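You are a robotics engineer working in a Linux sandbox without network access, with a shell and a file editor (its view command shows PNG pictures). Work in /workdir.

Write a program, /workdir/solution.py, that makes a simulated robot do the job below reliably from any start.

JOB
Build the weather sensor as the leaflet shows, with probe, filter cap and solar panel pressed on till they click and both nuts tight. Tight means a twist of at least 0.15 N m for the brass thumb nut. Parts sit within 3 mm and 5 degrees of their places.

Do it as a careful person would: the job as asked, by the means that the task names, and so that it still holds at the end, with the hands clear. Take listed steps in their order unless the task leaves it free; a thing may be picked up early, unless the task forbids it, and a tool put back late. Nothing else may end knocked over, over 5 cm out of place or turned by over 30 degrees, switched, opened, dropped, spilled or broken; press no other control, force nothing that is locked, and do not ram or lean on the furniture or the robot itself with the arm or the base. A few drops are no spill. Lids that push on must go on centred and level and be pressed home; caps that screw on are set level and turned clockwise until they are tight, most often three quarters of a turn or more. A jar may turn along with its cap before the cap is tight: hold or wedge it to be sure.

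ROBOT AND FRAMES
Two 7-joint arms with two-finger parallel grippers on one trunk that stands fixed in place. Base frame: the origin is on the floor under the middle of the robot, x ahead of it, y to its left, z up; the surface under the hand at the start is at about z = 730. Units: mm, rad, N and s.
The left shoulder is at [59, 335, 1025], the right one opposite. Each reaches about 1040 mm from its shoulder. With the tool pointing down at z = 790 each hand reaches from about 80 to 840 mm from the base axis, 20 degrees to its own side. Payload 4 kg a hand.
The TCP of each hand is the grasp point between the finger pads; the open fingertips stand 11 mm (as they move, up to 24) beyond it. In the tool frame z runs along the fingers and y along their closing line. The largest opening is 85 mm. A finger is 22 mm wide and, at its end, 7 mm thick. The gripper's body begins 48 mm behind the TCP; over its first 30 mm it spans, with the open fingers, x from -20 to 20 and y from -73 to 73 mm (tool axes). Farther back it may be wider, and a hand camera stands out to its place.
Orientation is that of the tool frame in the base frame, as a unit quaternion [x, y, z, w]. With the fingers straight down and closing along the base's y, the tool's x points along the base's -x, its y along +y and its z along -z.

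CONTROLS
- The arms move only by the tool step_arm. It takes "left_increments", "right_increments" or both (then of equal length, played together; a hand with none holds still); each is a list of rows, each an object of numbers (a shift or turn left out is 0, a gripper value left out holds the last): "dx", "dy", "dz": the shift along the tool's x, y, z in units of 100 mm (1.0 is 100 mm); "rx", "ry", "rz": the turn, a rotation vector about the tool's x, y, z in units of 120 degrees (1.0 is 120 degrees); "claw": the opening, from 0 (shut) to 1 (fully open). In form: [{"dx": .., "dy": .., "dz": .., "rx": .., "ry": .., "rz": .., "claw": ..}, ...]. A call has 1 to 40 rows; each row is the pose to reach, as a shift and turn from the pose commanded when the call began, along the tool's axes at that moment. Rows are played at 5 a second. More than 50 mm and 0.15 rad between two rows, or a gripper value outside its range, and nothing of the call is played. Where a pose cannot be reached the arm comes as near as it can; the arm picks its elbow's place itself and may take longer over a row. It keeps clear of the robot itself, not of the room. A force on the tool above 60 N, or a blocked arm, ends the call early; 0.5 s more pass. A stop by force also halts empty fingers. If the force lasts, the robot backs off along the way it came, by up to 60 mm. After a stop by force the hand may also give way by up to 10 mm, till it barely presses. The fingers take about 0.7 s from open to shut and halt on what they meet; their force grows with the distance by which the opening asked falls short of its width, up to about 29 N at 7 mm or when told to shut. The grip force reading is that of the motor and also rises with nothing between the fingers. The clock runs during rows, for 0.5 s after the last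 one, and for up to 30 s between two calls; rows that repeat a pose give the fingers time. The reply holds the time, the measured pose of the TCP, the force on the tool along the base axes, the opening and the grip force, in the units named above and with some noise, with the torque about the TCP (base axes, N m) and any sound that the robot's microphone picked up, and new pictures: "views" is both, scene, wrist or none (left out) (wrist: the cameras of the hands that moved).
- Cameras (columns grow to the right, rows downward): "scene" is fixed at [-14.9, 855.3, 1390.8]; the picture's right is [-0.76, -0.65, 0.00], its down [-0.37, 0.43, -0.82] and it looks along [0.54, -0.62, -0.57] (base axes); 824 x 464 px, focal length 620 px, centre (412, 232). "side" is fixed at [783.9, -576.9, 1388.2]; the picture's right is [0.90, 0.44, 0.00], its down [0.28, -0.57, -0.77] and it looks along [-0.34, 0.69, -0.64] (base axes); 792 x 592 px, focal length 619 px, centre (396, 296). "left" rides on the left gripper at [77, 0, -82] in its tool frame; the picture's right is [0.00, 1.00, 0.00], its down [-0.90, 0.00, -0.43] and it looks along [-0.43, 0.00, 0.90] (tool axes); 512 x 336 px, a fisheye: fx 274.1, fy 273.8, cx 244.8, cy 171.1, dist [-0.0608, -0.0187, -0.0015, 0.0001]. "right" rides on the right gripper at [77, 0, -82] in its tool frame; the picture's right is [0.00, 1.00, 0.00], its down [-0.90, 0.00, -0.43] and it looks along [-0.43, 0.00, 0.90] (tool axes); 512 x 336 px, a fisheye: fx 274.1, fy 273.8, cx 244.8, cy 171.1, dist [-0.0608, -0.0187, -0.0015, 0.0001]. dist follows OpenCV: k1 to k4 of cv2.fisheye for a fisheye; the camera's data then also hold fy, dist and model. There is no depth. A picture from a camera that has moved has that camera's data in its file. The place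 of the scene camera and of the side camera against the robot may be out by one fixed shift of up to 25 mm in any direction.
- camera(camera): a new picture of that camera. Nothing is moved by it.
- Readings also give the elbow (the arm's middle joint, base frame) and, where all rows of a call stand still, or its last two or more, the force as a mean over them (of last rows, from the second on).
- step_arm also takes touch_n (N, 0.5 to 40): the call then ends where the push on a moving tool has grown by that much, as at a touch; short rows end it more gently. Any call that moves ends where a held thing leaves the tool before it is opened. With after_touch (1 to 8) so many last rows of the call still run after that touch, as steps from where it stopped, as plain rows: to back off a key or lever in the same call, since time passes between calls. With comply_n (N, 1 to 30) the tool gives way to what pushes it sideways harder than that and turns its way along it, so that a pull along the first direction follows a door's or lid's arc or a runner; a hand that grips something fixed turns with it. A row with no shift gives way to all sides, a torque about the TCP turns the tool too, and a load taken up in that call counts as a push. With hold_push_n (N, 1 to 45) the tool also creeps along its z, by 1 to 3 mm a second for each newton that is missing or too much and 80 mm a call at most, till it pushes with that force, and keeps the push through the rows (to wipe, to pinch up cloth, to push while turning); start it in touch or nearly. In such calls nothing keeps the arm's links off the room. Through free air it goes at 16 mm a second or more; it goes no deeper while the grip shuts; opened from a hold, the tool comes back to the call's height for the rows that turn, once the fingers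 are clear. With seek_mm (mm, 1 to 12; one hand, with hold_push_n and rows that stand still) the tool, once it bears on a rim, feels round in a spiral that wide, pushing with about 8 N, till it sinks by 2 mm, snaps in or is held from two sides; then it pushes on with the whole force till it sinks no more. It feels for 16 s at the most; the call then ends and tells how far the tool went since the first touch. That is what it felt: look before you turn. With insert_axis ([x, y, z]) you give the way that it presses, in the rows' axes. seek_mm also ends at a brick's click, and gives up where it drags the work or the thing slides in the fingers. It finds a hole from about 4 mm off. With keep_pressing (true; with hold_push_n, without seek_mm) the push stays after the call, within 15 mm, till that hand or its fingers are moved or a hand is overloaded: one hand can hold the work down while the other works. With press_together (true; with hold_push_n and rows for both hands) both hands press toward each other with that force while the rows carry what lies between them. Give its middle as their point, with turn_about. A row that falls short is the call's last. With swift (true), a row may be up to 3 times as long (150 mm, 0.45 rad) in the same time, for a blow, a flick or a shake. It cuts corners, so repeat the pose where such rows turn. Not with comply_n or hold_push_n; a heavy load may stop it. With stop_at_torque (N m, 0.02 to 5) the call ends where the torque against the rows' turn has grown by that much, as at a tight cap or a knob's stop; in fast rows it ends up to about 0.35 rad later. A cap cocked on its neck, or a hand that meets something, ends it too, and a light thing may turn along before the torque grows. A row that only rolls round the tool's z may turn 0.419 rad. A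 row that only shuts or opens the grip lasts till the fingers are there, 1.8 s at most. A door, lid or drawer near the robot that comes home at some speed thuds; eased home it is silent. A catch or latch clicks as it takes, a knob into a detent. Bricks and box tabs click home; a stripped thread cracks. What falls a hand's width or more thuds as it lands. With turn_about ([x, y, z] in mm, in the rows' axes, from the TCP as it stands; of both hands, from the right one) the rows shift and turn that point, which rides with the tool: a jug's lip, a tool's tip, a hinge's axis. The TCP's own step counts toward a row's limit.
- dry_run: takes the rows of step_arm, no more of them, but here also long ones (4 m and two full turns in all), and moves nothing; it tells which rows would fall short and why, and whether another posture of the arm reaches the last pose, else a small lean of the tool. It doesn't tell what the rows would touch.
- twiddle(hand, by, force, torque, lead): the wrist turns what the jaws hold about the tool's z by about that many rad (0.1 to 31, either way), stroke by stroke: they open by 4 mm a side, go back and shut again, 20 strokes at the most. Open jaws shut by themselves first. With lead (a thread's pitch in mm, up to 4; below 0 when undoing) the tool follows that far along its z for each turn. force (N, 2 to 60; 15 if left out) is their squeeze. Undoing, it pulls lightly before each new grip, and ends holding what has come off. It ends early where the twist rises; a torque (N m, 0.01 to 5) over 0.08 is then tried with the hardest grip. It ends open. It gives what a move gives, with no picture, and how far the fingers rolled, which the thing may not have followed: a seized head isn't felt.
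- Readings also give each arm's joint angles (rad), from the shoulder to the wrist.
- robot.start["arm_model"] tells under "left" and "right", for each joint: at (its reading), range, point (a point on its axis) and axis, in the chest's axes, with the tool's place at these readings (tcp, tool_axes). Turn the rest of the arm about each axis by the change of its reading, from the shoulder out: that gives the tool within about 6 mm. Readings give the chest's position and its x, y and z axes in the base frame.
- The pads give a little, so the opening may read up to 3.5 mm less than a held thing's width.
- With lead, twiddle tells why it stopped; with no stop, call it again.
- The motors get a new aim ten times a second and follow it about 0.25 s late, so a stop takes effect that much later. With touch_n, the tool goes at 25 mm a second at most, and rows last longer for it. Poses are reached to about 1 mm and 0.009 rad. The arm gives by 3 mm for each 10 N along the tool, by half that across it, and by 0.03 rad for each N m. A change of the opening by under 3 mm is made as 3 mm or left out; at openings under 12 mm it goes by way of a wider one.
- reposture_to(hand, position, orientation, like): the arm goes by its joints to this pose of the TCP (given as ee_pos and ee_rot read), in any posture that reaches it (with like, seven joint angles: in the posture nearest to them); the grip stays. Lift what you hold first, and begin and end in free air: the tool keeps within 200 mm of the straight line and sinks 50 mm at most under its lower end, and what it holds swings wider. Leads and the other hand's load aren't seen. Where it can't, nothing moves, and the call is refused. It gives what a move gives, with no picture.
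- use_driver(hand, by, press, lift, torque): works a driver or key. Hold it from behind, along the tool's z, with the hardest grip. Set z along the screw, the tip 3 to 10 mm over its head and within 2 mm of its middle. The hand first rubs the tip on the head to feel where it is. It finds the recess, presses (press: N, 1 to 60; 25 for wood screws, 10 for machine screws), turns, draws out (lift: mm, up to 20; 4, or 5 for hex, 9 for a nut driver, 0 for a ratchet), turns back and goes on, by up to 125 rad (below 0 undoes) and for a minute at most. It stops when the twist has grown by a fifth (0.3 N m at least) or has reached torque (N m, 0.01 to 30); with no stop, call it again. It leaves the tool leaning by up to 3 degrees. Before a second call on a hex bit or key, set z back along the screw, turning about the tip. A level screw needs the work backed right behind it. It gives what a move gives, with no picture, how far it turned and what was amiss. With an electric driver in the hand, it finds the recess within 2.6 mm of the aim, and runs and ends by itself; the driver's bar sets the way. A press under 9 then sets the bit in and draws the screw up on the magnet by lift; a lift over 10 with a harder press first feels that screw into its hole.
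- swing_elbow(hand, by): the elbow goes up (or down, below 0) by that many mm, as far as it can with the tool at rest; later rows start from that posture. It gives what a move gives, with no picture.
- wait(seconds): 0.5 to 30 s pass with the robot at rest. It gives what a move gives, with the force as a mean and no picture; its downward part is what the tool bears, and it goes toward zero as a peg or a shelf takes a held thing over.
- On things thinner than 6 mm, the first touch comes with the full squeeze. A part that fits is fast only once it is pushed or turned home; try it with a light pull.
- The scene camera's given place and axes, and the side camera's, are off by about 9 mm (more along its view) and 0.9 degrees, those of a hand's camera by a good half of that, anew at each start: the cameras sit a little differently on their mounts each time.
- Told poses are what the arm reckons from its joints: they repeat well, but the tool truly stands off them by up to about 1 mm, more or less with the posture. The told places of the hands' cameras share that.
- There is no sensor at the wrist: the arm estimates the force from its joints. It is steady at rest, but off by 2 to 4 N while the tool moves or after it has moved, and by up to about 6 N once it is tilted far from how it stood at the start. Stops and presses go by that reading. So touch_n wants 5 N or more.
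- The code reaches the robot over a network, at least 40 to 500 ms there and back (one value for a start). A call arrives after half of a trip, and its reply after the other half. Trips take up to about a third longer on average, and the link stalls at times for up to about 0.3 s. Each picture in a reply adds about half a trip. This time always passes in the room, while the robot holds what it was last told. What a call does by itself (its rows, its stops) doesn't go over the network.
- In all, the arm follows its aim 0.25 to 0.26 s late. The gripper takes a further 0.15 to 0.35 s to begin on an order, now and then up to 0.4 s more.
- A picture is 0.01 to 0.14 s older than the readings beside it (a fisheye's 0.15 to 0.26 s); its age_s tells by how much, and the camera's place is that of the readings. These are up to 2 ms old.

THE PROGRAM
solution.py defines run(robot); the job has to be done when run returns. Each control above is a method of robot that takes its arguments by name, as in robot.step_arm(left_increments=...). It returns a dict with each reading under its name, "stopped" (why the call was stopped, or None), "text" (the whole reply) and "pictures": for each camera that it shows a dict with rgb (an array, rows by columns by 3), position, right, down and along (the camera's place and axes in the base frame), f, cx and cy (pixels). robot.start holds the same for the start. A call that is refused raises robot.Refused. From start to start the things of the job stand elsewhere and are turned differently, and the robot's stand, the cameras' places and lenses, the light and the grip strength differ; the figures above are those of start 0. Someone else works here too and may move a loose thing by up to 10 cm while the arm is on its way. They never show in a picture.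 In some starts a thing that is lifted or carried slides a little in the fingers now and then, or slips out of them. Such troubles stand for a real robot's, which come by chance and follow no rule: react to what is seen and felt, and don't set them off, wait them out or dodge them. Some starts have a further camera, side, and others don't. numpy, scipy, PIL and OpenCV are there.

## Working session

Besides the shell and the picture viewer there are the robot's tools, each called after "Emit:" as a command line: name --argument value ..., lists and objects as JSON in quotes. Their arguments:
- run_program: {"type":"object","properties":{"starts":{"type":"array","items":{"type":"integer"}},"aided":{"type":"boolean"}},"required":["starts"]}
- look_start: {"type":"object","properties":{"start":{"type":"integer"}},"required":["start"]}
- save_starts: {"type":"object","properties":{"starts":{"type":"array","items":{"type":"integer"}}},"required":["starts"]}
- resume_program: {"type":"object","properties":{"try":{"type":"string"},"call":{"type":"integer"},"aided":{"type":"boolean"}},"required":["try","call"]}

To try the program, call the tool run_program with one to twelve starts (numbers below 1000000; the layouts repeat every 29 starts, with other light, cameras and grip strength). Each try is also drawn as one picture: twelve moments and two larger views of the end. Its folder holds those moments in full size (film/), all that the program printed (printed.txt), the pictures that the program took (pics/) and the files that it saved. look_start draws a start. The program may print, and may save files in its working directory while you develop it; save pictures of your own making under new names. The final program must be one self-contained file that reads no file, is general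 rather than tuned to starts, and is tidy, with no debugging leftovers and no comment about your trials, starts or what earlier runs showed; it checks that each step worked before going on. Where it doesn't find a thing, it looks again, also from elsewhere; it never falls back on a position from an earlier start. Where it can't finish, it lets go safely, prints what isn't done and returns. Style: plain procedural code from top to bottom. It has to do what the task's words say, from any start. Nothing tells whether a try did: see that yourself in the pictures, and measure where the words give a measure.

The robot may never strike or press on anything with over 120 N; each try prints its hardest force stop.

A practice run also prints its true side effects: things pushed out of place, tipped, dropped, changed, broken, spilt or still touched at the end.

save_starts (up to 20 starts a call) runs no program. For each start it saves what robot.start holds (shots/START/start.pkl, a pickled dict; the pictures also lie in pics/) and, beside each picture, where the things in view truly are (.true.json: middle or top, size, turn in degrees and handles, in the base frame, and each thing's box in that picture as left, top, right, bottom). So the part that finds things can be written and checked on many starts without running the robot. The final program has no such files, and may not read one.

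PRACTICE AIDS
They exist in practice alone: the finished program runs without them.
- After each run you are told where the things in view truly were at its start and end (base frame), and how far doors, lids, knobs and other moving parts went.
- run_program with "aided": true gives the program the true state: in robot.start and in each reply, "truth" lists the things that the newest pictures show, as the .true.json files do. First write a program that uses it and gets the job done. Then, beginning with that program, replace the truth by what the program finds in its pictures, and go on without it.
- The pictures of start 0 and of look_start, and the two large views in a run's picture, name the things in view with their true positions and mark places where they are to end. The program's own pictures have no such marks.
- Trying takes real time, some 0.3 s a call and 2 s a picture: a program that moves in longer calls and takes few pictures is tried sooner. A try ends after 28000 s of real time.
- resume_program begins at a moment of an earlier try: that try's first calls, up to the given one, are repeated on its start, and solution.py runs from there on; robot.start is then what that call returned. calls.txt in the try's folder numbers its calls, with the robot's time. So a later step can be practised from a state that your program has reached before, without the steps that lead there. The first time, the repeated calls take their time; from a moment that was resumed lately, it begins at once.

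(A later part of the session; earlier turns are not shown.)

Emit:
run_program --starts '[30,32,34,37,38,41,42,45,49,50,55,57]' --aided true

```text
start 30: the program ran to its end; ended at 28 s after 13 calls; force stops 0; side effects: none; picture: runs/006_start30/film.png
truly, at the start (base frame, mm): shield foot middle [613.0, 35.0, 794.0], turned -90.0 degrees; louvre plate middle [613.0, 210.0, 752.0], turned -87.0 degrees; louvre spacer middle [494.0, 59.0, 739.0], turned 53.0 degrees; louvre spacer middle [718.0, 165.0, 750.0], turned 12.0 degrees; louvre plate middle [569.0, 445.0, 751.0], turned 34.0 degrees; louvre spacer middle [547.0, -243.0, 750.0], turned 112.0 degrees; louvre spacer middle [691.0, 165.0, 750.0], turned 96.0 degrees; louvre plate middle [753.0, 285.0, 752.0], turned -85.0 degrees; louvre spacer middle [500.0, -199.0, 739.0], turned 7.0 degrees; louvre spacer middle [467.0, -25.0, 739.0], turned -143.0 degrees; shield roof middle [753.0, -65.0, 754.0], turned -93.0 degrees; humidity probe middle [516.0, 219.0, 763.0], turned 25.0 degrees; filter cap middle [486.0, 109.0, 738.0], turned -88.0 degrees; brass thumb nut middle [661.0, -267.0, 748.0], turned -81.0 degrees; brass thumb nut middle [526.0, -283.0, 748.0], turned -153.0 degrees; solar panel middle [713.0, -240.0, 752.0], turned -5.0 degrees
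truly, at the end (base frame, mm): shield foot middle [613.0, 35.0, 794.0], turned -90.0 degrees; louvre plate middle [613.0, 210.0, 752.0], turned -87.0 degrees; louvre spacer middle [494.0, 59.0, 739.0], turned 53.0 degrees; louvre spacer middle [718.0, 165.0, 750.0], turned 12.0 degrees; louvre plate middle [569.0, 445.0, 751.0], turned 34.0 degrees; louvre spacer middle [547.0, -243.0, 750.0], turned 112.0 degrees; louvre spacer middle [691.0, 165.0, 750.0], turned 96.0 degrees; louvre plate middle [753.0, 285.0, 752.0], turned -85.0 degrees; louvre spacer middle [500.0, -199.0, 739.0], turned 7.0 degrees; louvre spacer middle [467.0, -25.0, 739.0], turned -143.0 degrees; shield roof middle [753.0, -65.0, 754.0], turned -93.0 degrees; humidity probe middle [516.0, 219.0, 763.0], turned 25.0 degrees; filter cap middle [486.0, 109.0, 738.0], turned -88.0 degrees; brass thumb nut middle [661.0, -267.0, 748.0], turned -81.0 degrees; brass thumb nut middle [526.0, -283.0, 748.0], turned -153.0 degrees; solar panel middle [713.0, -240.0, 752.0], turned -5.0 degrees

start 32: the program ran to its end; ended at 36 s after 13 calls; force stops 0; side effects: none; picture: runs/006_start32/film.png
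truly, at the start (base frame, mm): shield foot middle [717.0, 157.0, 794.0], turned -44.0 degrees; louvre plate middle [613.0, 310.0, 752.0], turned -87.0 degrees; louvre spacer middle [667.0, -123.0, 750.0], turned -40.0 degrees; louvre spacer middle [662.0, 36.0, 750.0], turned 11.0 degrees; louvre plate middle [599.0, 551.0, 750.0], turned 11.0 degrees; louvre spacer middle [484.0, 119.0, 739.0], turned -15.0 degrees; louvre spacer middle [650.0, -11.0, 750.0], turned 170.0 degrees; louvre plate middle [753.0, 385.0, 752.0], turned -85.0 degrees; louvre spacer middle [467.0, 10.0, 739.0], turned -108.0 degrees; louvre spacer middle [496.0, 70.0, 739.0], turned 75.0 degrees; shield roof middle [755.0, -10.0, 754.0], turned -177.0 degrees; humidity probe middle [489.0, 332.0, 752.0], turned 47.0 degrees; filter cap middle [653.0, -199.0, 751.0], turned 16.0 degrees; brass thumb nut middle [575.0, -182.0, 748.0], turned -123.0 degrees; brass thumb nut middle [511.0, -62.0, 748.0], turned -124.0 degrees; solar panel middle [729.0, -189.0, 752.0], turned -171.0 degrees
truly, at the end (base frame, mm): shield foot middle [717.0, 157.0, 794.0], turned -44.0 degrees; louvre plate middle [613.0, 310.0, 752.0], turned -87.0 degrees; louvre spacer middle [667.0, -123.0, 750.0], turned -40.0 degrees; louvre spacer middle [662.0, 36.0, 750.0], turned 11.0 degrees; louvre plate middle [599.0, 551.0, 750.0], turned 11.0 degrees; louvre spacer middle [484.0, 119.0, 739.0], turned -15.0 degrees; louvre spacer middle [650.0, -11.0, 750.0], turned 170.0 degrees; louvre plate middle [753.0, 385.0, 752.0], turned -85.0 degrees; louvre spacer middle [467.0, 10.0, 739.0], turned -108.0 degrees; louvre spacer middle [496.0, 70.0, 739.0], turned 75.0 degrees; shield roof middle [755.0,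 -10.0, 754.0], turned -177.0 degrees; humidity probe middle [489.0, 332.0, 752.0], turned 47.0 degrees; filter cap middle [653.0, -199.0, 751.0], turned 16.0 degrees; brass thumb nut middle [575.0, -182.0, 748.0], turned -123.0 degrees; brass thumb nut middle [511.0, -62.0, 748.0], turned -124.0 degrees; solar panel middle [729.0, -189.0, 752.0], turned -171.0 degrees

start 34: the program ran to its end; ended at 33 s after 13 calls; force stops 0; side effects: none; picture: runs/006_start34/film.png
truly, at the start (base frame, mm): shield foot middle [563.0, 135.0, 794.0], turned -90.0 degrees; louvre plate middle [655.0, 314.0, 752.0], turned 165.0 degrees; louvre spacer middle [434.0, 91.0, 736.0], turned -90.0 degrees; louvre spacer middle [577.0, -81.0, 750.0], turned 141.0 degrees; louvre plate middle [494.0, 442.0, 752.0], turned 103.0 degrees; louvre spacer middle [464.0, -150.0, 750.0], turned 104.0 degrees; louvre spacer middle [760.0, 158.0, 750.0], turned 17.0 degrees; louvre plate middle [700.0, 470.0, 752.0], turned -169.0 degrees; louvre spacer middle [595.0, -126.0, 750.0], turned -22.0 degrees; louvre spacer middle [495.0, -127.0, 750.0], turned 77.0 degrees; shield roof middle [703.0, 35.0, 754.0], turned -93.0 degrees; humidity probe middle [509.0, 272.0, 763.0], turned 91.0 degrees; filter cap middle [450.0, 41.0, 740.0], turned -171.0 degrees; brass thumb nut middle [441.0, -98.0, 737.0], turned 158.0 degrees; brass thumb nut middle [533.0, -149.0, 748.0], turned -102.0 degrees; solar panel middle [750.0, -190.0, 752.0], turned -107.0 degrees
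truly, at the end (base frame, mm): shield foot middle [563.0, 135.0, 794.0], turned -90.0 degrees; louvre plate middle [655.0, 314.0, 752.0], turned 165.0 degrees; louvre spacer middle [434.0, 91.0, 736.0], turned -90.0 degrees; louvre spacer middle [577.0, -81.0, 750.0], turned 141.0 degrees; louvre plate middle [494.0, 442.0, 752.0], turned 103.0 degrees; louvre spacer middle [464.0, -150.0, 750.0], turned 104.0 degrees; louvre spacer middle [760.0, 158.0, 750.0], turned 17.0 degrees; louvre plate middle [700.0, 470.0, 752.0], turned -169.0 degrees; louvre spacer middle [595.0, -126.0, 750.0], turned -22.0 degrees; louvre spacer middle [495.0, -127.0, 750.0], turned 77.0 degrees; shield roof middle [703.0, 35.0, 754.0], turned -93.0 degrees; humidity probe middle [509.0, 272.0, 763.0], turned 91.0 degrees; filter cap middle [450.0, 41.0, 740.0], turned -171.0 degrees; brass thumb nut middle [441.0, -98.0, 737.0], turned 158.0 degrees; brass thumb nut middle [533.0, -149.0, 748.0], turned -102.0 degrees; solar panel middle [750.0, -190.0, 752.0], turned -107.0 degrees

start 37: the program ran to its end; ended at 32 s after 13 calls; force stops 0; side effects: none; picture: runs/006_start37/film.png
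truly, at the start (base frame, mm): shield foot middle [563.0, 85.0, 794.0], turned -90.0 degrees; louvre plate middle [563.0, 260.0, 752.0], turned -87.0 degrees; louvre spacer middle [505.0, -215.0, 750.0], turned 7.0 degrees; louvre spacer middle [710.0, 173.0, 750.0], turned -69.0 degrees; louvre plate middle [563.0, 435.0, 752.0], turned 88.0 degrees; louvre spacer middle [503.0, -4.0, 750.0], turned -93.0 degrees; louvre spacer middle [650.0, 136.0, 750.0], turned 147.0 degrees; louvre plate middle [706.0, 408.0, 752.0], turned -179.0 degrees; louvre spacer middle [507.0, -84.0, 750.0], turned -127.0 degrees; louvre spacer middle [538.0, -221.0, 750.0], turned 109.0 degrees; shield roof middle [711.0, -56.0, 754.0], turned -81.0 degrees; humidity probe middle [483.0, 215.0, 763.0], turned -6.0 degrees; filter cap middle [446.0, 146.0, 740.0], turned -168.0 degrees; brass thumb nut middle [509.0, -177.0, 748.0], turned 159.0 degrees; brass thumb nut middle [445.0, -202.0, 737.0], turned -74.0 degrees; solar panel middle [797.0, -188.0, 747.0], turned 123.0 degrees
truly, at the end (base frame, mm): shield foot middle [563.0, 85.0, 794.0], turned -90.0 degrees; louvre plate middle [563.0, 260.0, 752.0], turned -87.0 degrees; louvre spacer middle [505.0, -215.0, 750.0], turned 7.0 degrees; louvre spacer middle [710.0, 173.0, 750.0], turned -69.0 degrees; louvre plate middle [563.0, 435.0, 752.0], turned 88.0 degrees; louvre spacer middle [503.0, -4.0, 750.0], turned -93.0 degrees; louvre spacer middle [650.0, 136.0, 750.0], turned 147.0 degrees; louvre plate middle [706.0, 408.0, 752.0], turned -179.0 degrees; louvre spacer middle [507.0, -84.0, 750.0], turned -127.0 degrees; louvre spacer middle [538.0, -221.0, 750.0], turned 109.0 degrees; shield roof middle [711.0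, -56.0, 754.0], turned -81.0 degrees; humidity probe middle [483.0, 215.0, 763.0], turned -6.0 degrees; filter cap middle [446.0, 146.0, 740.0], turned -168.0 degrees; brass thumb nut middle [509.0, -177.0, 748.0], turned 159.0 degrees; brass thumb nut middle [445.0, -202.0, 737.0], turned -74.0 degrees; solar panel middle [797.0, -188.0, 747.0], turned 123.0 degrees

start 38: the program ran to its end; ended at 33 s after 13 calls; force stops 0; side effects: none; picture: runs/006_start38/film.png
truly, at the start (base frame, mm): shield foot middle [613.0, 85.0, 794.0], turned -90.0 degrees; louvre plate middle [613.0, 260.0, 752.0], turned -87.0 degrees; louvre spacer middle [554.0, -49.0, 750.0], turned 119.0 degrees; louvre spacer middle [819.0, 147.0, 750.0], turned 83.0 degrees; louvre plate middle [495.0, 425.0, 751.0], turned -122.0 degrees; louvre spacer middle [485.0, -67.0, 739.0], turned 80.0 degrees; louvre spacer middle [740.0, -83.0, 750.0], turned -8.0 degrees; louvre plate middle [753.0, 335.0, 752.0], turned -85.0 degrees; louvre spacer middle [530.0, -209.0, 750.0], turned 123.0 degrees; louvre spacer middle [607.0, -217.0, 750.0], turned -72.0 degrees; shield roof middle [751.0, 11.0, 754.0], turned -93.0 degrees; humidity probe middle [467.0, 230.0, 752.0], turned 58.0 degrees; filter cap middle [531.0, 71.0, 751.0], turned 88.0 degrees; brass thumb nut middle [573.0, -155.0, 748.0], turned -46.0 degrees; brass thumb nut middle [522.0, -128.0, 748.0], turned 10.0 degrees; solar panel middle [679.0, -251.0, 752.0], turned 15.0 degrees
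truly, at the end (base frame, mm): shield foot middle [613.0, 85.0, 794.0], turned -90.0 degrees; louvre plate middle [613.0, 260.0, 752.0], turned -87.0 degrees; louvre spacer middle [554.0, -49.0, 750.0], turned 119.0 degrees; louvre spacer middle [819.0, 147.0, 750.0], turned 83.0 degrees; louvre plate middle [495.0, 425.0, 751.0], turned -122.0 degrees; louvre spacer middle [485.0, -67.0, 739.0], turned 80.0 degrees; louvre spacer middle [740.0, -83.0, 750.0], turned -8.0 degrees; louvre plate middle [753.0, 335.0, 752.0], turned -85.0 degrees; louvre spacer middle [530.0, -209.0, 750.0], turned 123.0 degrees; louvre spacer middle [607.0, -217.0, 750.0], turned -72.0 degrees; shield roof middle [751.0, 11.0, 754.0], turned -93.0 degrees; humidity probe middle [467.0, 230.0, 752.0], turned 58.0 degrees; filter cap middle [531.0, 71.0, 751.0], turned 88.0 degrees; brass thumb nut middle [573.0, -155.0, 748.0], turned -46.0 degrees; brass thumb nut middle [522.0, -128.0, 748.0], turned 10.0 degrees; solar panel middle [679.0, -251.0, 752.0], turned 15.0 degrees

start 41: the program ran to its end; ended at 46 s after 13 calls; force stops 0; side effects: none; picture: runs/006_start41/film.png
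truly, at the start (base frame, mm): shield foot middle [663.0, 235.0, 794.0], turned -90.0 degrees; louvre plate middle [664.0, 410.0, 752.0], turned -87.0 degrees; louvre spacer middle [579.0, 297.0, 750.0], turned -111.0 degrees; louvre spacer middle [763.0, 235.0, 750.0], turned 157.0 degrees; louvre plate middle [613.0, 645.0, 750.0], turned 135.0 degrees; louvre spacer middle [681.0, -19.0, 750.0], turned -56.0 degrees; louvre spacer middle [729.0, 47.0, 750.0], turned 86.0 degrees; louvre plate middle [805.0, 594.0, 752.0], turned 86.0 degrees; louvre spacer middle [573.0, 7.0, 750.0], turned -125.0 degrees; louvre spacer middle [678.0, -82.0, 750.0], turned 85.0 degrees; shield roof middle [804.0, 135.0, 754.0], turned -93.0 degrees; humidity probe middle [541.0, 426.0, 752.0], turned -177.0 degrees; filter cap middle [508.0, 301.0, 740.0], turned 37.0 degrees; brass thumb nut middle [550.0, -38.0, 739.0], turned 58.0 degrees; brass thumb nut middle [547.0, 170.0, 738.0], turned -18.0 degrees; solar panel middle [759.0, -39.0, 752.0], turned -13.0 degrees
truly, at the end (base frame, mm): shield foot middle [663.0, 235.0, 794.0], turned -90.0 degrees; louvre plate middle [664.0, 410.0, 752.0], turned -87.0 degrees; louvre spacer middle [579.0, 297.0, 750.0], turned -111.0 degrees; louvre spacer middle [763.0, 235.0, 750.0], turned 157.0 degrees; louvre plate middle [613.0, 645.0, 750.0], turned 135.0 degrees; louvre spacer middle [681.0, -19.0, 750.0], turned -56.0 degrees; louvre spacer middle [729.0, 47.0, 750.0], turned 86.0 degrees; louvre plate middle [805.0, 594.0, 752.0], turned 86.0 degrees; louvre spacer middle [573.0, 7.0, 750.0], turned -125.0 degrees; louvre spacer middle [678.0, -82.0, 750.0], turned 85.0 degrees; shield roof middle [804.0, 135.0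, 754.0], turned -93.0 degrees; humidity probe middle [541.0, 426.0, 752.0], turned -177.0 degrees; filter cap middle [508.0, 301.0, 740.0], turned 37.0 degrees; brass thumb nut middle [550.0, -38.0, 739.0], turned 58.0 degrees; brass thumb nut middle [547.0, 170.0, 738.0], turned -18.0 degrees; solar panel middle [759.0, -39.0, 752.0], turned -13.0 degrees

start 42: the program ran to its end; ended at 32 s after 13 calls; force stops 0; side effects: none; picture: runs/006_start42/film.png
truly, at the start (base frame, mm): shield foot middle [563.0, 185.0, 794.0], turned -90.0 degrees; louvre plate middle [571.0, 386.0, 752.0], turned -176.0 degrees; louvre spacer middle [578.0, -75.0, 750.0], turned -40.0 degrees; louvre spacer middle [575.0, 63.0, 750.0], turned 44.0 degrees; louvre plate middle [528.0, 569.0, 752.0], turned -145.0 degrees; louvre spacer middle [532.0, 30.0, 750.0], turned 149.0 degrees; louvre spacer middle [719.0, 246.0, 750.0], turned -55.0 degrees; louvre plate middle [680.0, 526.0, 752.0], turned 0.0 degrees; louvre spacer middle [542.0, -22.0, 750.0], turned 30.0 degrees; louvre spacer middle [492.0, -130.0, 750.0], turned 131.0 degrees; shield roof middle [703.0, 85.0, 754.0], turned -93.0 degrees; humidity probe middle [476.0, 284.0, 763.0], turned -65.0 degrees; filter cap middle [413.0, 182.0, 740.0], turned -160.0 degrees; brass thumb nut middle [449.0, 5.0, 739.0], turned -160.0 degrees; brass thumb nut middle [467.0, 128.0, 748.0], turned -91.0 degrees; solar panel middle [707.0, -161.0, 752.0], turned 42.0 degrees
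truly, at the end (base frame, mm): shield foot middle [563.0, 185.0, 794.0], turned -90.0 degrees; louvre plate middle [571.0, 386.0, 752.0], turned -176.0 degrees; louvre spacer middle [578.0, -75.0, 750.0], turned -40.0 degrees; louvre spacer middle [575.0, 63.0, 750.0], turned 44.0 degrees; louvre plate middle [528.0, 569.0, 752.0], turned -145.0 degrees; louvre spacer middle [532.0, 30.0, 750.0], turned 149.0 degrees; louvre spacer middle [719.0, 246.0, 750.0], turned -55.0 degrees; louvre plate middle [680.0, 526.0, 752.0], turned 0.0 degrees; louvre spacer middle [542.0, -22.0, 750.0], turned 30.0 degrees; louvre spacer middle [492.0, -130.0, 750.0], turned 131.0 degrees; shield roof middle [703.0, 85.0, 754.0], turned -93.0 degrees; humidity probe middle [476.0, 284.0, 763.0], turned -65.0 degrees; filter cap middle [413.0, 182.0, 740.0], turned -160.0 degrees; brass thumb nut middle [449.0, 5.0, 739.0], turned -160.0 degrees; brass thumb nut middle [467.0, 128.0, 748.0], turned -91.0 degrees; solar panel middle [707.0, -161.0, 752.0], turned 42.0 degrees

start 45: the program ran to its end; ended at 37 s after 13 calls; force stops 0; side effects: none; picture: runs/006_start45/film.png
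truly, at the start (base frame, mm): shield foot middle [563.0, 85.0, 794.0], turned -90.0 degrees; louvre plate middle [563.0, 260.0, 752.0], turned -87.0 degrees; louvre spacer middle [499.0, -46.0, 750.0], turned -148.0 degrees; louvre spacer middle [661.0, 126.0, 750.0], turned 113.0 degrees; louvre plate middle [495.0, 483.0, 750.0], turned 64.0 degrees; louvre spacer middle [473.0, 50.0, 750.0], turned -141.0 degrees; louvre spacer middle [745.0, 75.0, 750.0], turned -174.0 degrees; louvre plate middle [711.0, 318.0, 752.0], turned -11.0 degrees; louvre spacer middle [414.0, -15.0, 739.0], turned -152.0 degrees; louvre spacer middle [534.0, -175.0, 750.0], turned -17.0 degrees; shield roof middle [703.0, -15.0, 754.0], turned -93.0 degrees; humidity probe middle [435.0, 234.0, 738.0], turned -91.0 degrees; filter cap middle [480.0, 9.0, 751.0], turned -67.0 degrees; brass thumb nut middle [410.0, 97.0, 737.0], turned 160.0 degrees; brass thumb nut middle [465.0, -240.0, 748.0], turned -160.0 degrees; solar panel middle [800.0, -182.0, 741.0], turned -96.0 degrees
truly, at the end (base frame, mm): shield foot middle [563.0, 85.0, 794.0], turned -90.0 degrees; louvre plate middle [563.0, 260.0, 752.0], turned -87.0 degrees; louvre spacer middle [499.0, -46.0, 750.0], turned -148.0 degrees; louvre spacer middle [661.0, 126.0, 750.0], turned 113.0 degrees; louvre plate middle [495.0, 483.0, 750.0], turned 64.0 degrees; louvre spacer middle [473.0, 50.0, 750.0], turned -141.0 degrees; louvre spacer middle [745.0, 75.0, 750.0], turned -174.0 degrees; louvre plate middle [711.0, 318.0, 752.0], turned -11.0 degrees; louvre spacer middle [414.0, -15.0, 739.0], turned -152.0 degrees; louvre spacer middle [534.0, -175.0, 750.0], turned -17.0 degrees; shield roof middle [703.0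, -15.0, 754.0], turned -93.0 degrees; humidity probe middle [435.0, 234.0, 738.0], turned -91.0 degrees; filter cap middle [480.0, 9.0, 751.0], turned -67.0 degrees; brass thumb nut middle [410.0, 97.0, 737.0], turned 160.0 degrees; brass thumb nut middle [465.0, -240.0, 748.0], turned -160.0 degrees; solar panel middle [800.0, -182.0, 741.0], turned -96.0 degrees

start 49: the program ran to its end; ended at 31 s after 13 calls; force stops 0; side effects: none; picture: runs/006_start49/film.png
truly, at the start (base frame, mm): shield foot middle [563.0, 85.0, 794.0], turned -90.0 degrees; louvre plate middle [601.0, 239.0, 752.0], turned 17.0 degrees; louvre spacer middle [451.0, -7.0, 739.0], turned -67.0 degrees; louvre spacer middle [773.0, 212.0, 750.0], turned 166.0 degrees; louvre plate middle [526.0, 506.0, 749.0], turned -86.0 degrees; louvre spacer middle [498.0, -49.0, 750.0], turned 59.0 degrees; louvre spacer middle [578.0, 5.0, 750.0], turned 15.0 degrees; louvre plate middle [693.0, 410.0, 752.0], turned -110.0 degrees; louvre spacer middle [445.0, 74.0, 736.0], turned -80.0 degrees; louvre spacer middle [546.0, -16.0, 750.0], turned 6.0 degrees; shield roof middle [704.0, -15.0, 754.0], turned -93.0 degrees; humidity probe middle [469.0, 176.0, 763.0], turned 41.0 degrees; filter cap middle [448.0, -204.0, 738.0], turned -91.0 degrees; brass thumb nut middle [526.0, -225.0, 748.0], turned -132.0 degrees; brass thumb nut middle [426.0, 34.0, 737.0], turned -84.0 degrees; solar panel middle [736.0, -143.0, 752.0], turned 16.0 degrees
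truly, at the end (base frame, mm): shield foot middle [563.0, 85.0, 794.0], turned -90.0 degrees; louvre plate middle [601.0, 239.0, 752.0], turned 17.0 degrees; louvre spacer middle [451.0, -7.0, 739.0], turned -67.0 degrees; louvre spacer middle [773.0, 212.0, 750.0], turned 166.0 degrees; louvre plate middle [526.0, 506.0, 749.0], turned -86.0 degrees; louvre spacer middle [498.0, -49.0, 750.0], turned 59.0 degrees; louvre spacer middle [578.0, 5.0, 750.0], turned 15.0 degrees; louvre plate middle [693.0, 410.0, 752.0], turned -110.0 degrees; louvre spacer middle [445.0, 74.0, 736.0], turned -80.0 degrees; louvre spacer middle [546.0, -16.0, 750.0], turned 6.0 degrees; shield roof middle [704.0, -15.0, 754.0], turned -93.0 degrees; humidity probe middle [469.0, 176.0, 763.0], turned 41.0 degrees; filter cap middle [448.0, -204.0, 738.0], turned -91.0 degrees; brass thumb nut middle [526.0, -225.0, 748.0], turned -132.0 degrees; brass thumb nut middle [426.0, 34.0, 737.0], turned -84.0 degrees; solar panel middle [736.0, -143.0, 752.0], turned 16.0 degrees

start 50: the program ran to its end; ended at 30 s after 13 calls; force stops 0; side effects: none; picture: runs/006_start50/film.png
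truly, at the start (base frame, mm): shield foot middle [563.0, 85.0, 794.0], turned -90.0 degrees; louvre plate middle [563.0, 260.0, 752.0], turned -87.0 degrees; louvre spacer middle [501.0, -177.0, 750.0], turned 124.0 degrees; louvre spacer middle [700.0, 250.0, 750.0], turned 110.0 degrees; louvre plate middle [598.0, 492.0, 751.0], turned 136.0 degrees; louvre spacer middle [444.0, -137.0, 739.0], turned 5.0 degrees; louvre spacer middle [754.0, -114.0, 750.0], turned -2.0 degrees; louvre plate middle [703.0, 335.0, 752.0], turned -85.0 degrees; louvre spacer middle [483.0, -5.0, 750.0], turned 2.0 degrees; louvre spacer middle [419.0, -2.0, 739.0], turned 20.0 degrees; shield roof middle [703.0, -15.0, 754.0], turned -93.0 degrees; humidity probe middle [428.0, 230.0, 738.0], turned -101.0 degrees; filter cap middle [443.0, -180.0, 738.0], turned 93.0 degrees; brass thumb nut middle [505.0, -49.0, 748.0], turned 94.0 degrees; brass thumb nut middle [412.0, 39.0, 737.0], turned 17.0 degrees; solar panel middle [771.0, -172.0, 752.0], turned 1.0 degrees
truly, at the end (base frame, mm): shield foot middle [563.0, 85.0, 794.0], turned -90.0 degrees; louvre plate middle [563.0, 260.0, 752.0], turned -87.0 degrees; louvre spacer middle [501.0, -177.0, 750.0], turned 124.0 degrees; louvre spacer middle [700.0, 250.0, 750.0], turned 110.0 degrees; louvre plate middle [598.0, 492.0, 751.0], turned 136.0 degrees; louvre spacer middle [444.0, -137.0, 739.0], turned 5.0 degrees; louvre spacer middle [754.0, -114.0, 750.0], turned -2.0 degrees; louvre plate middle [703.0, 335.0, 752.0], turned -85.0 degrees; louvre spacer middle [483.0, -5.0, 750.0], turned 2.0 degrees; louvre spacer middle [419.0, -2.0, 739.0], turned 20.0 degrees; shield roof middle [703.0, -15.0, 754.0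], turned -93.0 degrees; humidity probe middle [428.0, 230.0, 738.0], turned -101.0 degrees; filter cap middle [443.0, -180.0, 738.0], turned 93.0 degrees; brass thumb nut middle [505.0, -49.0, 748.0], turned 94.0 degrees; brass thumb nut middle [412.0, 39.0, 737.0], turned 17.0 degrees; solar panel middle [771.0, -172.0, 752.0], turned 1.0 degrees

start 55: the program ran to its end; ended at 33 s after 13 calls; force stops 0; side effects: none; picture: runs/006_start55/film.png
truly, at the start (base frame, mm): shield foot middle [563.0, 85.0, 794.0], turned -90.0 degrees; louvre plate middle [563.0, 260.0, 752.0], turned -87.0 degrees; louvre spacer middle [445.0, 103.0, 739.0], turned -68.0 degrees; louvre spacer middle [684.0, -113.0, 750.0], turned 31.0 degrees; louvre plate middle [512.0, 427.0, 752.0], turned -71.0 degrees; louvre spacer middle [485.0, 124.0, 750.0], turned 94.0 degrees; louvre spacer middle [623.0, -115.0, 750.0], turned -111.0 degrees; louvre plate middle [702.0, 396.0, 752.0], turned 83.0 degrees; louvre spacer middle [495.0, -228.0, 750.0], turned -152.0 degrees; louvre spacer middle [478.0, -85.0, 750.0], turned -94.0 degrees; shield roof middle [704.0, -15.0, 754.0], turned -93.0 degrees; humidity probe middle [437.0, 268.0, 752.0], turned -8.0 degrees; filter cap middle [478.0, 24.0, 751.0], turned 42.0 degrees; brass thumb nut middle [487.0, -134.0, 748.0], turned -175.0 degrees; brass thumb nut middle [449.0, -53.0, 740.0], turned -78.0 degrees; solar panel middle [721.0, -210.0, 752.0], turned 146.0 degrees
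truly, at the end (base frame, mm): shield foot middle [563.0, 85.0, 794.0], turned -90.0 degrees; louvre plate middle [563.0, 260.0, 752.0], turned -87.0 degrees; louvre spacer middle [445.0, 103.0, 739.0], turned -68.0 degrees; louvre spacer middle [684.0, -113.0, 750.0], turned 31.0 degrees; louvre plate middle [512.0, 427.0, 752.0], turned -71.0 degrees; louvre spacer middle [485.0, 124.0, 750.0], turned 94.0 degrees; louvre spacer middle [623.0, -115.0, 750.0], turned -111.0 degrees; louvre plate middle [702.0, 396.0, 752.0], turned 83.0 degrees; louvre spacer middle [495.0, -228.0, 750.0], turned -152.0 degrees; louvre spacer middle [478.0, -85.0, 750.0], turned -94.0 degrees; shield roof middle [704.0, -15.0, 754.0], turned -93.0 degrees; humidity probe middle [437.0, 268.0, 752.0], turned -8.0 degrees; filter cap middle [478.0, 24.0, 751.0], turned 42.0 degrees; brass thumb nut middle [487.0, -134.0, 748.0], turned -175.0 degrees; brass thumb nut middle [449.0, -53.0, 740.0], turned -78.0 degrees; solar panel middle [721.0, -210.0, 752.0], turned 146.0 degrees

start 57: the program ran to its end; ended at 33 s after 13 calls; force stops 0; side effects: none; picture: runs/006_start57/film.png
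truly, at the start (base frame, mm): shield foot middle [663.0, 85.0, 794.0], turned -90.0 degrees; louvre plate middle [663.0, 260.0, 752.0], turned -87.0 degrees; louvre spacer middle [562.0, 10.0, 750.0], turned 75.0 degrees; louvre spacer middle [864.0, -104.0, 750.0], turned 118.0 degrees; louvre plate middle [591.0, 447.0, 752.0], turned -144.0 degrees; louvre spacer middle [584.0, -76.0, 750.0], turned 86.0 degrees; louvre spacer middle [681.0, -6.0, 750.0], turned 147.0 degrees; louvre plate middle [811.0, 311.0, 752.0], turned -173.0 degrees; louvre spacer middle [549.0, 108.0, 736.0], turned -89.0 degrees; louvre spacer middle [532.0, -215.0, 736.0], turned 93.0 degrees; shield roof middle [774.0, -107.0, 754.0], turned 87.0 degrees; humidity probe middle [526.0, 221.0, 738.0], turned -90.0 degrees; filter cap middle [629.0, -222.0, 751.0], turned 170.0 degrees; brass thumb nut middle [590.0, -139.0, 748.0], turned 48.0 degrees; brass thumb nut middle [524.0, 29.0, 737.0], turned 129.0 degrees; solar panel middle [768.0, -240.0, 752.0], turned -71.0 degrees
truly, at the end (base frame, mm): shield foot middle [663.0, 85.0, 794.0], turned -90.0 degrees; louvre plate middle [663.0, 260.0, 752.0], turned -87.0 degrees; louvre spacer middle [562.0, 10.0, 750.0], turned 75.0 degrees; louvre spacer middle [864.0, -104.0, 750.0], turned 118.0 degrees; louvre plate middle [591.0, 447.0, 752.0], turned -144.0 degrees; louvre spacer middle [584.0, -76.0, 750.0], turned 86.0 degrees; louvre spacer middle [681.0, -6.0, 750.0], turned 147.0 degrees; louvre plate middle [811.0, 311.0, 752.0], turned -173.0 degrees; louvre spacer middle [549.0, 108.0, 736.0], turned -89.0 degrees; louvre spacer middle [532.0, -215.0, 736.0], turned 93.0 degrees; shield roof middle [774.0,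 -107.0, 754.0], turned 87.0 degrees; humidity probe middle [526.0, 221.0, 738.0], turned -90.0 degrees; filter cap middle [629.0, -222.0, 751.0], turned 170.0 degrees; brass thumb nut middle [590.0, -139.0, 748.0], turned 48.0 degrees; brass thumb nut middle [524.0, 29.0, 737.0], turned 129.0 degrees; solar panel middle [768.0, -240.0, 752.0], turned -71.0 degrees
```

```bash
cd /workdir; ls -l --time-style=full-iso runs/006*/log.pkl | awk '{print $7,$9}'; cat runs/006*/printed.txt | cut -c1-300 | head -20
```

```text
02:12:24.576371646 runs/006_start30/log.pkl
02:12:34.872371183 runs/006_start32/log.pkl
02:13:25.516368909 runs/006_start34/log.pkl
02:11:34.796373881 runs/006_start37/log.pkl
02:12:30.020371401 runs/006_start38/log.pkl
02:13:36.004368438 runs/006_start41/log.pkl
02:12:30.476371381 runs/006_start42/log.pkl
02:13:27.632368814 runs/006_start45/log.pkl
02:11:34.696373886 runs/006_start49/log.pkl
02:11:34.420373898 runs/006_start50/log.pkl
02:13:23.288369009 runs/006_start55/log.pkl
02:11:34.582176908 runs/006_start57/log.pkl
```

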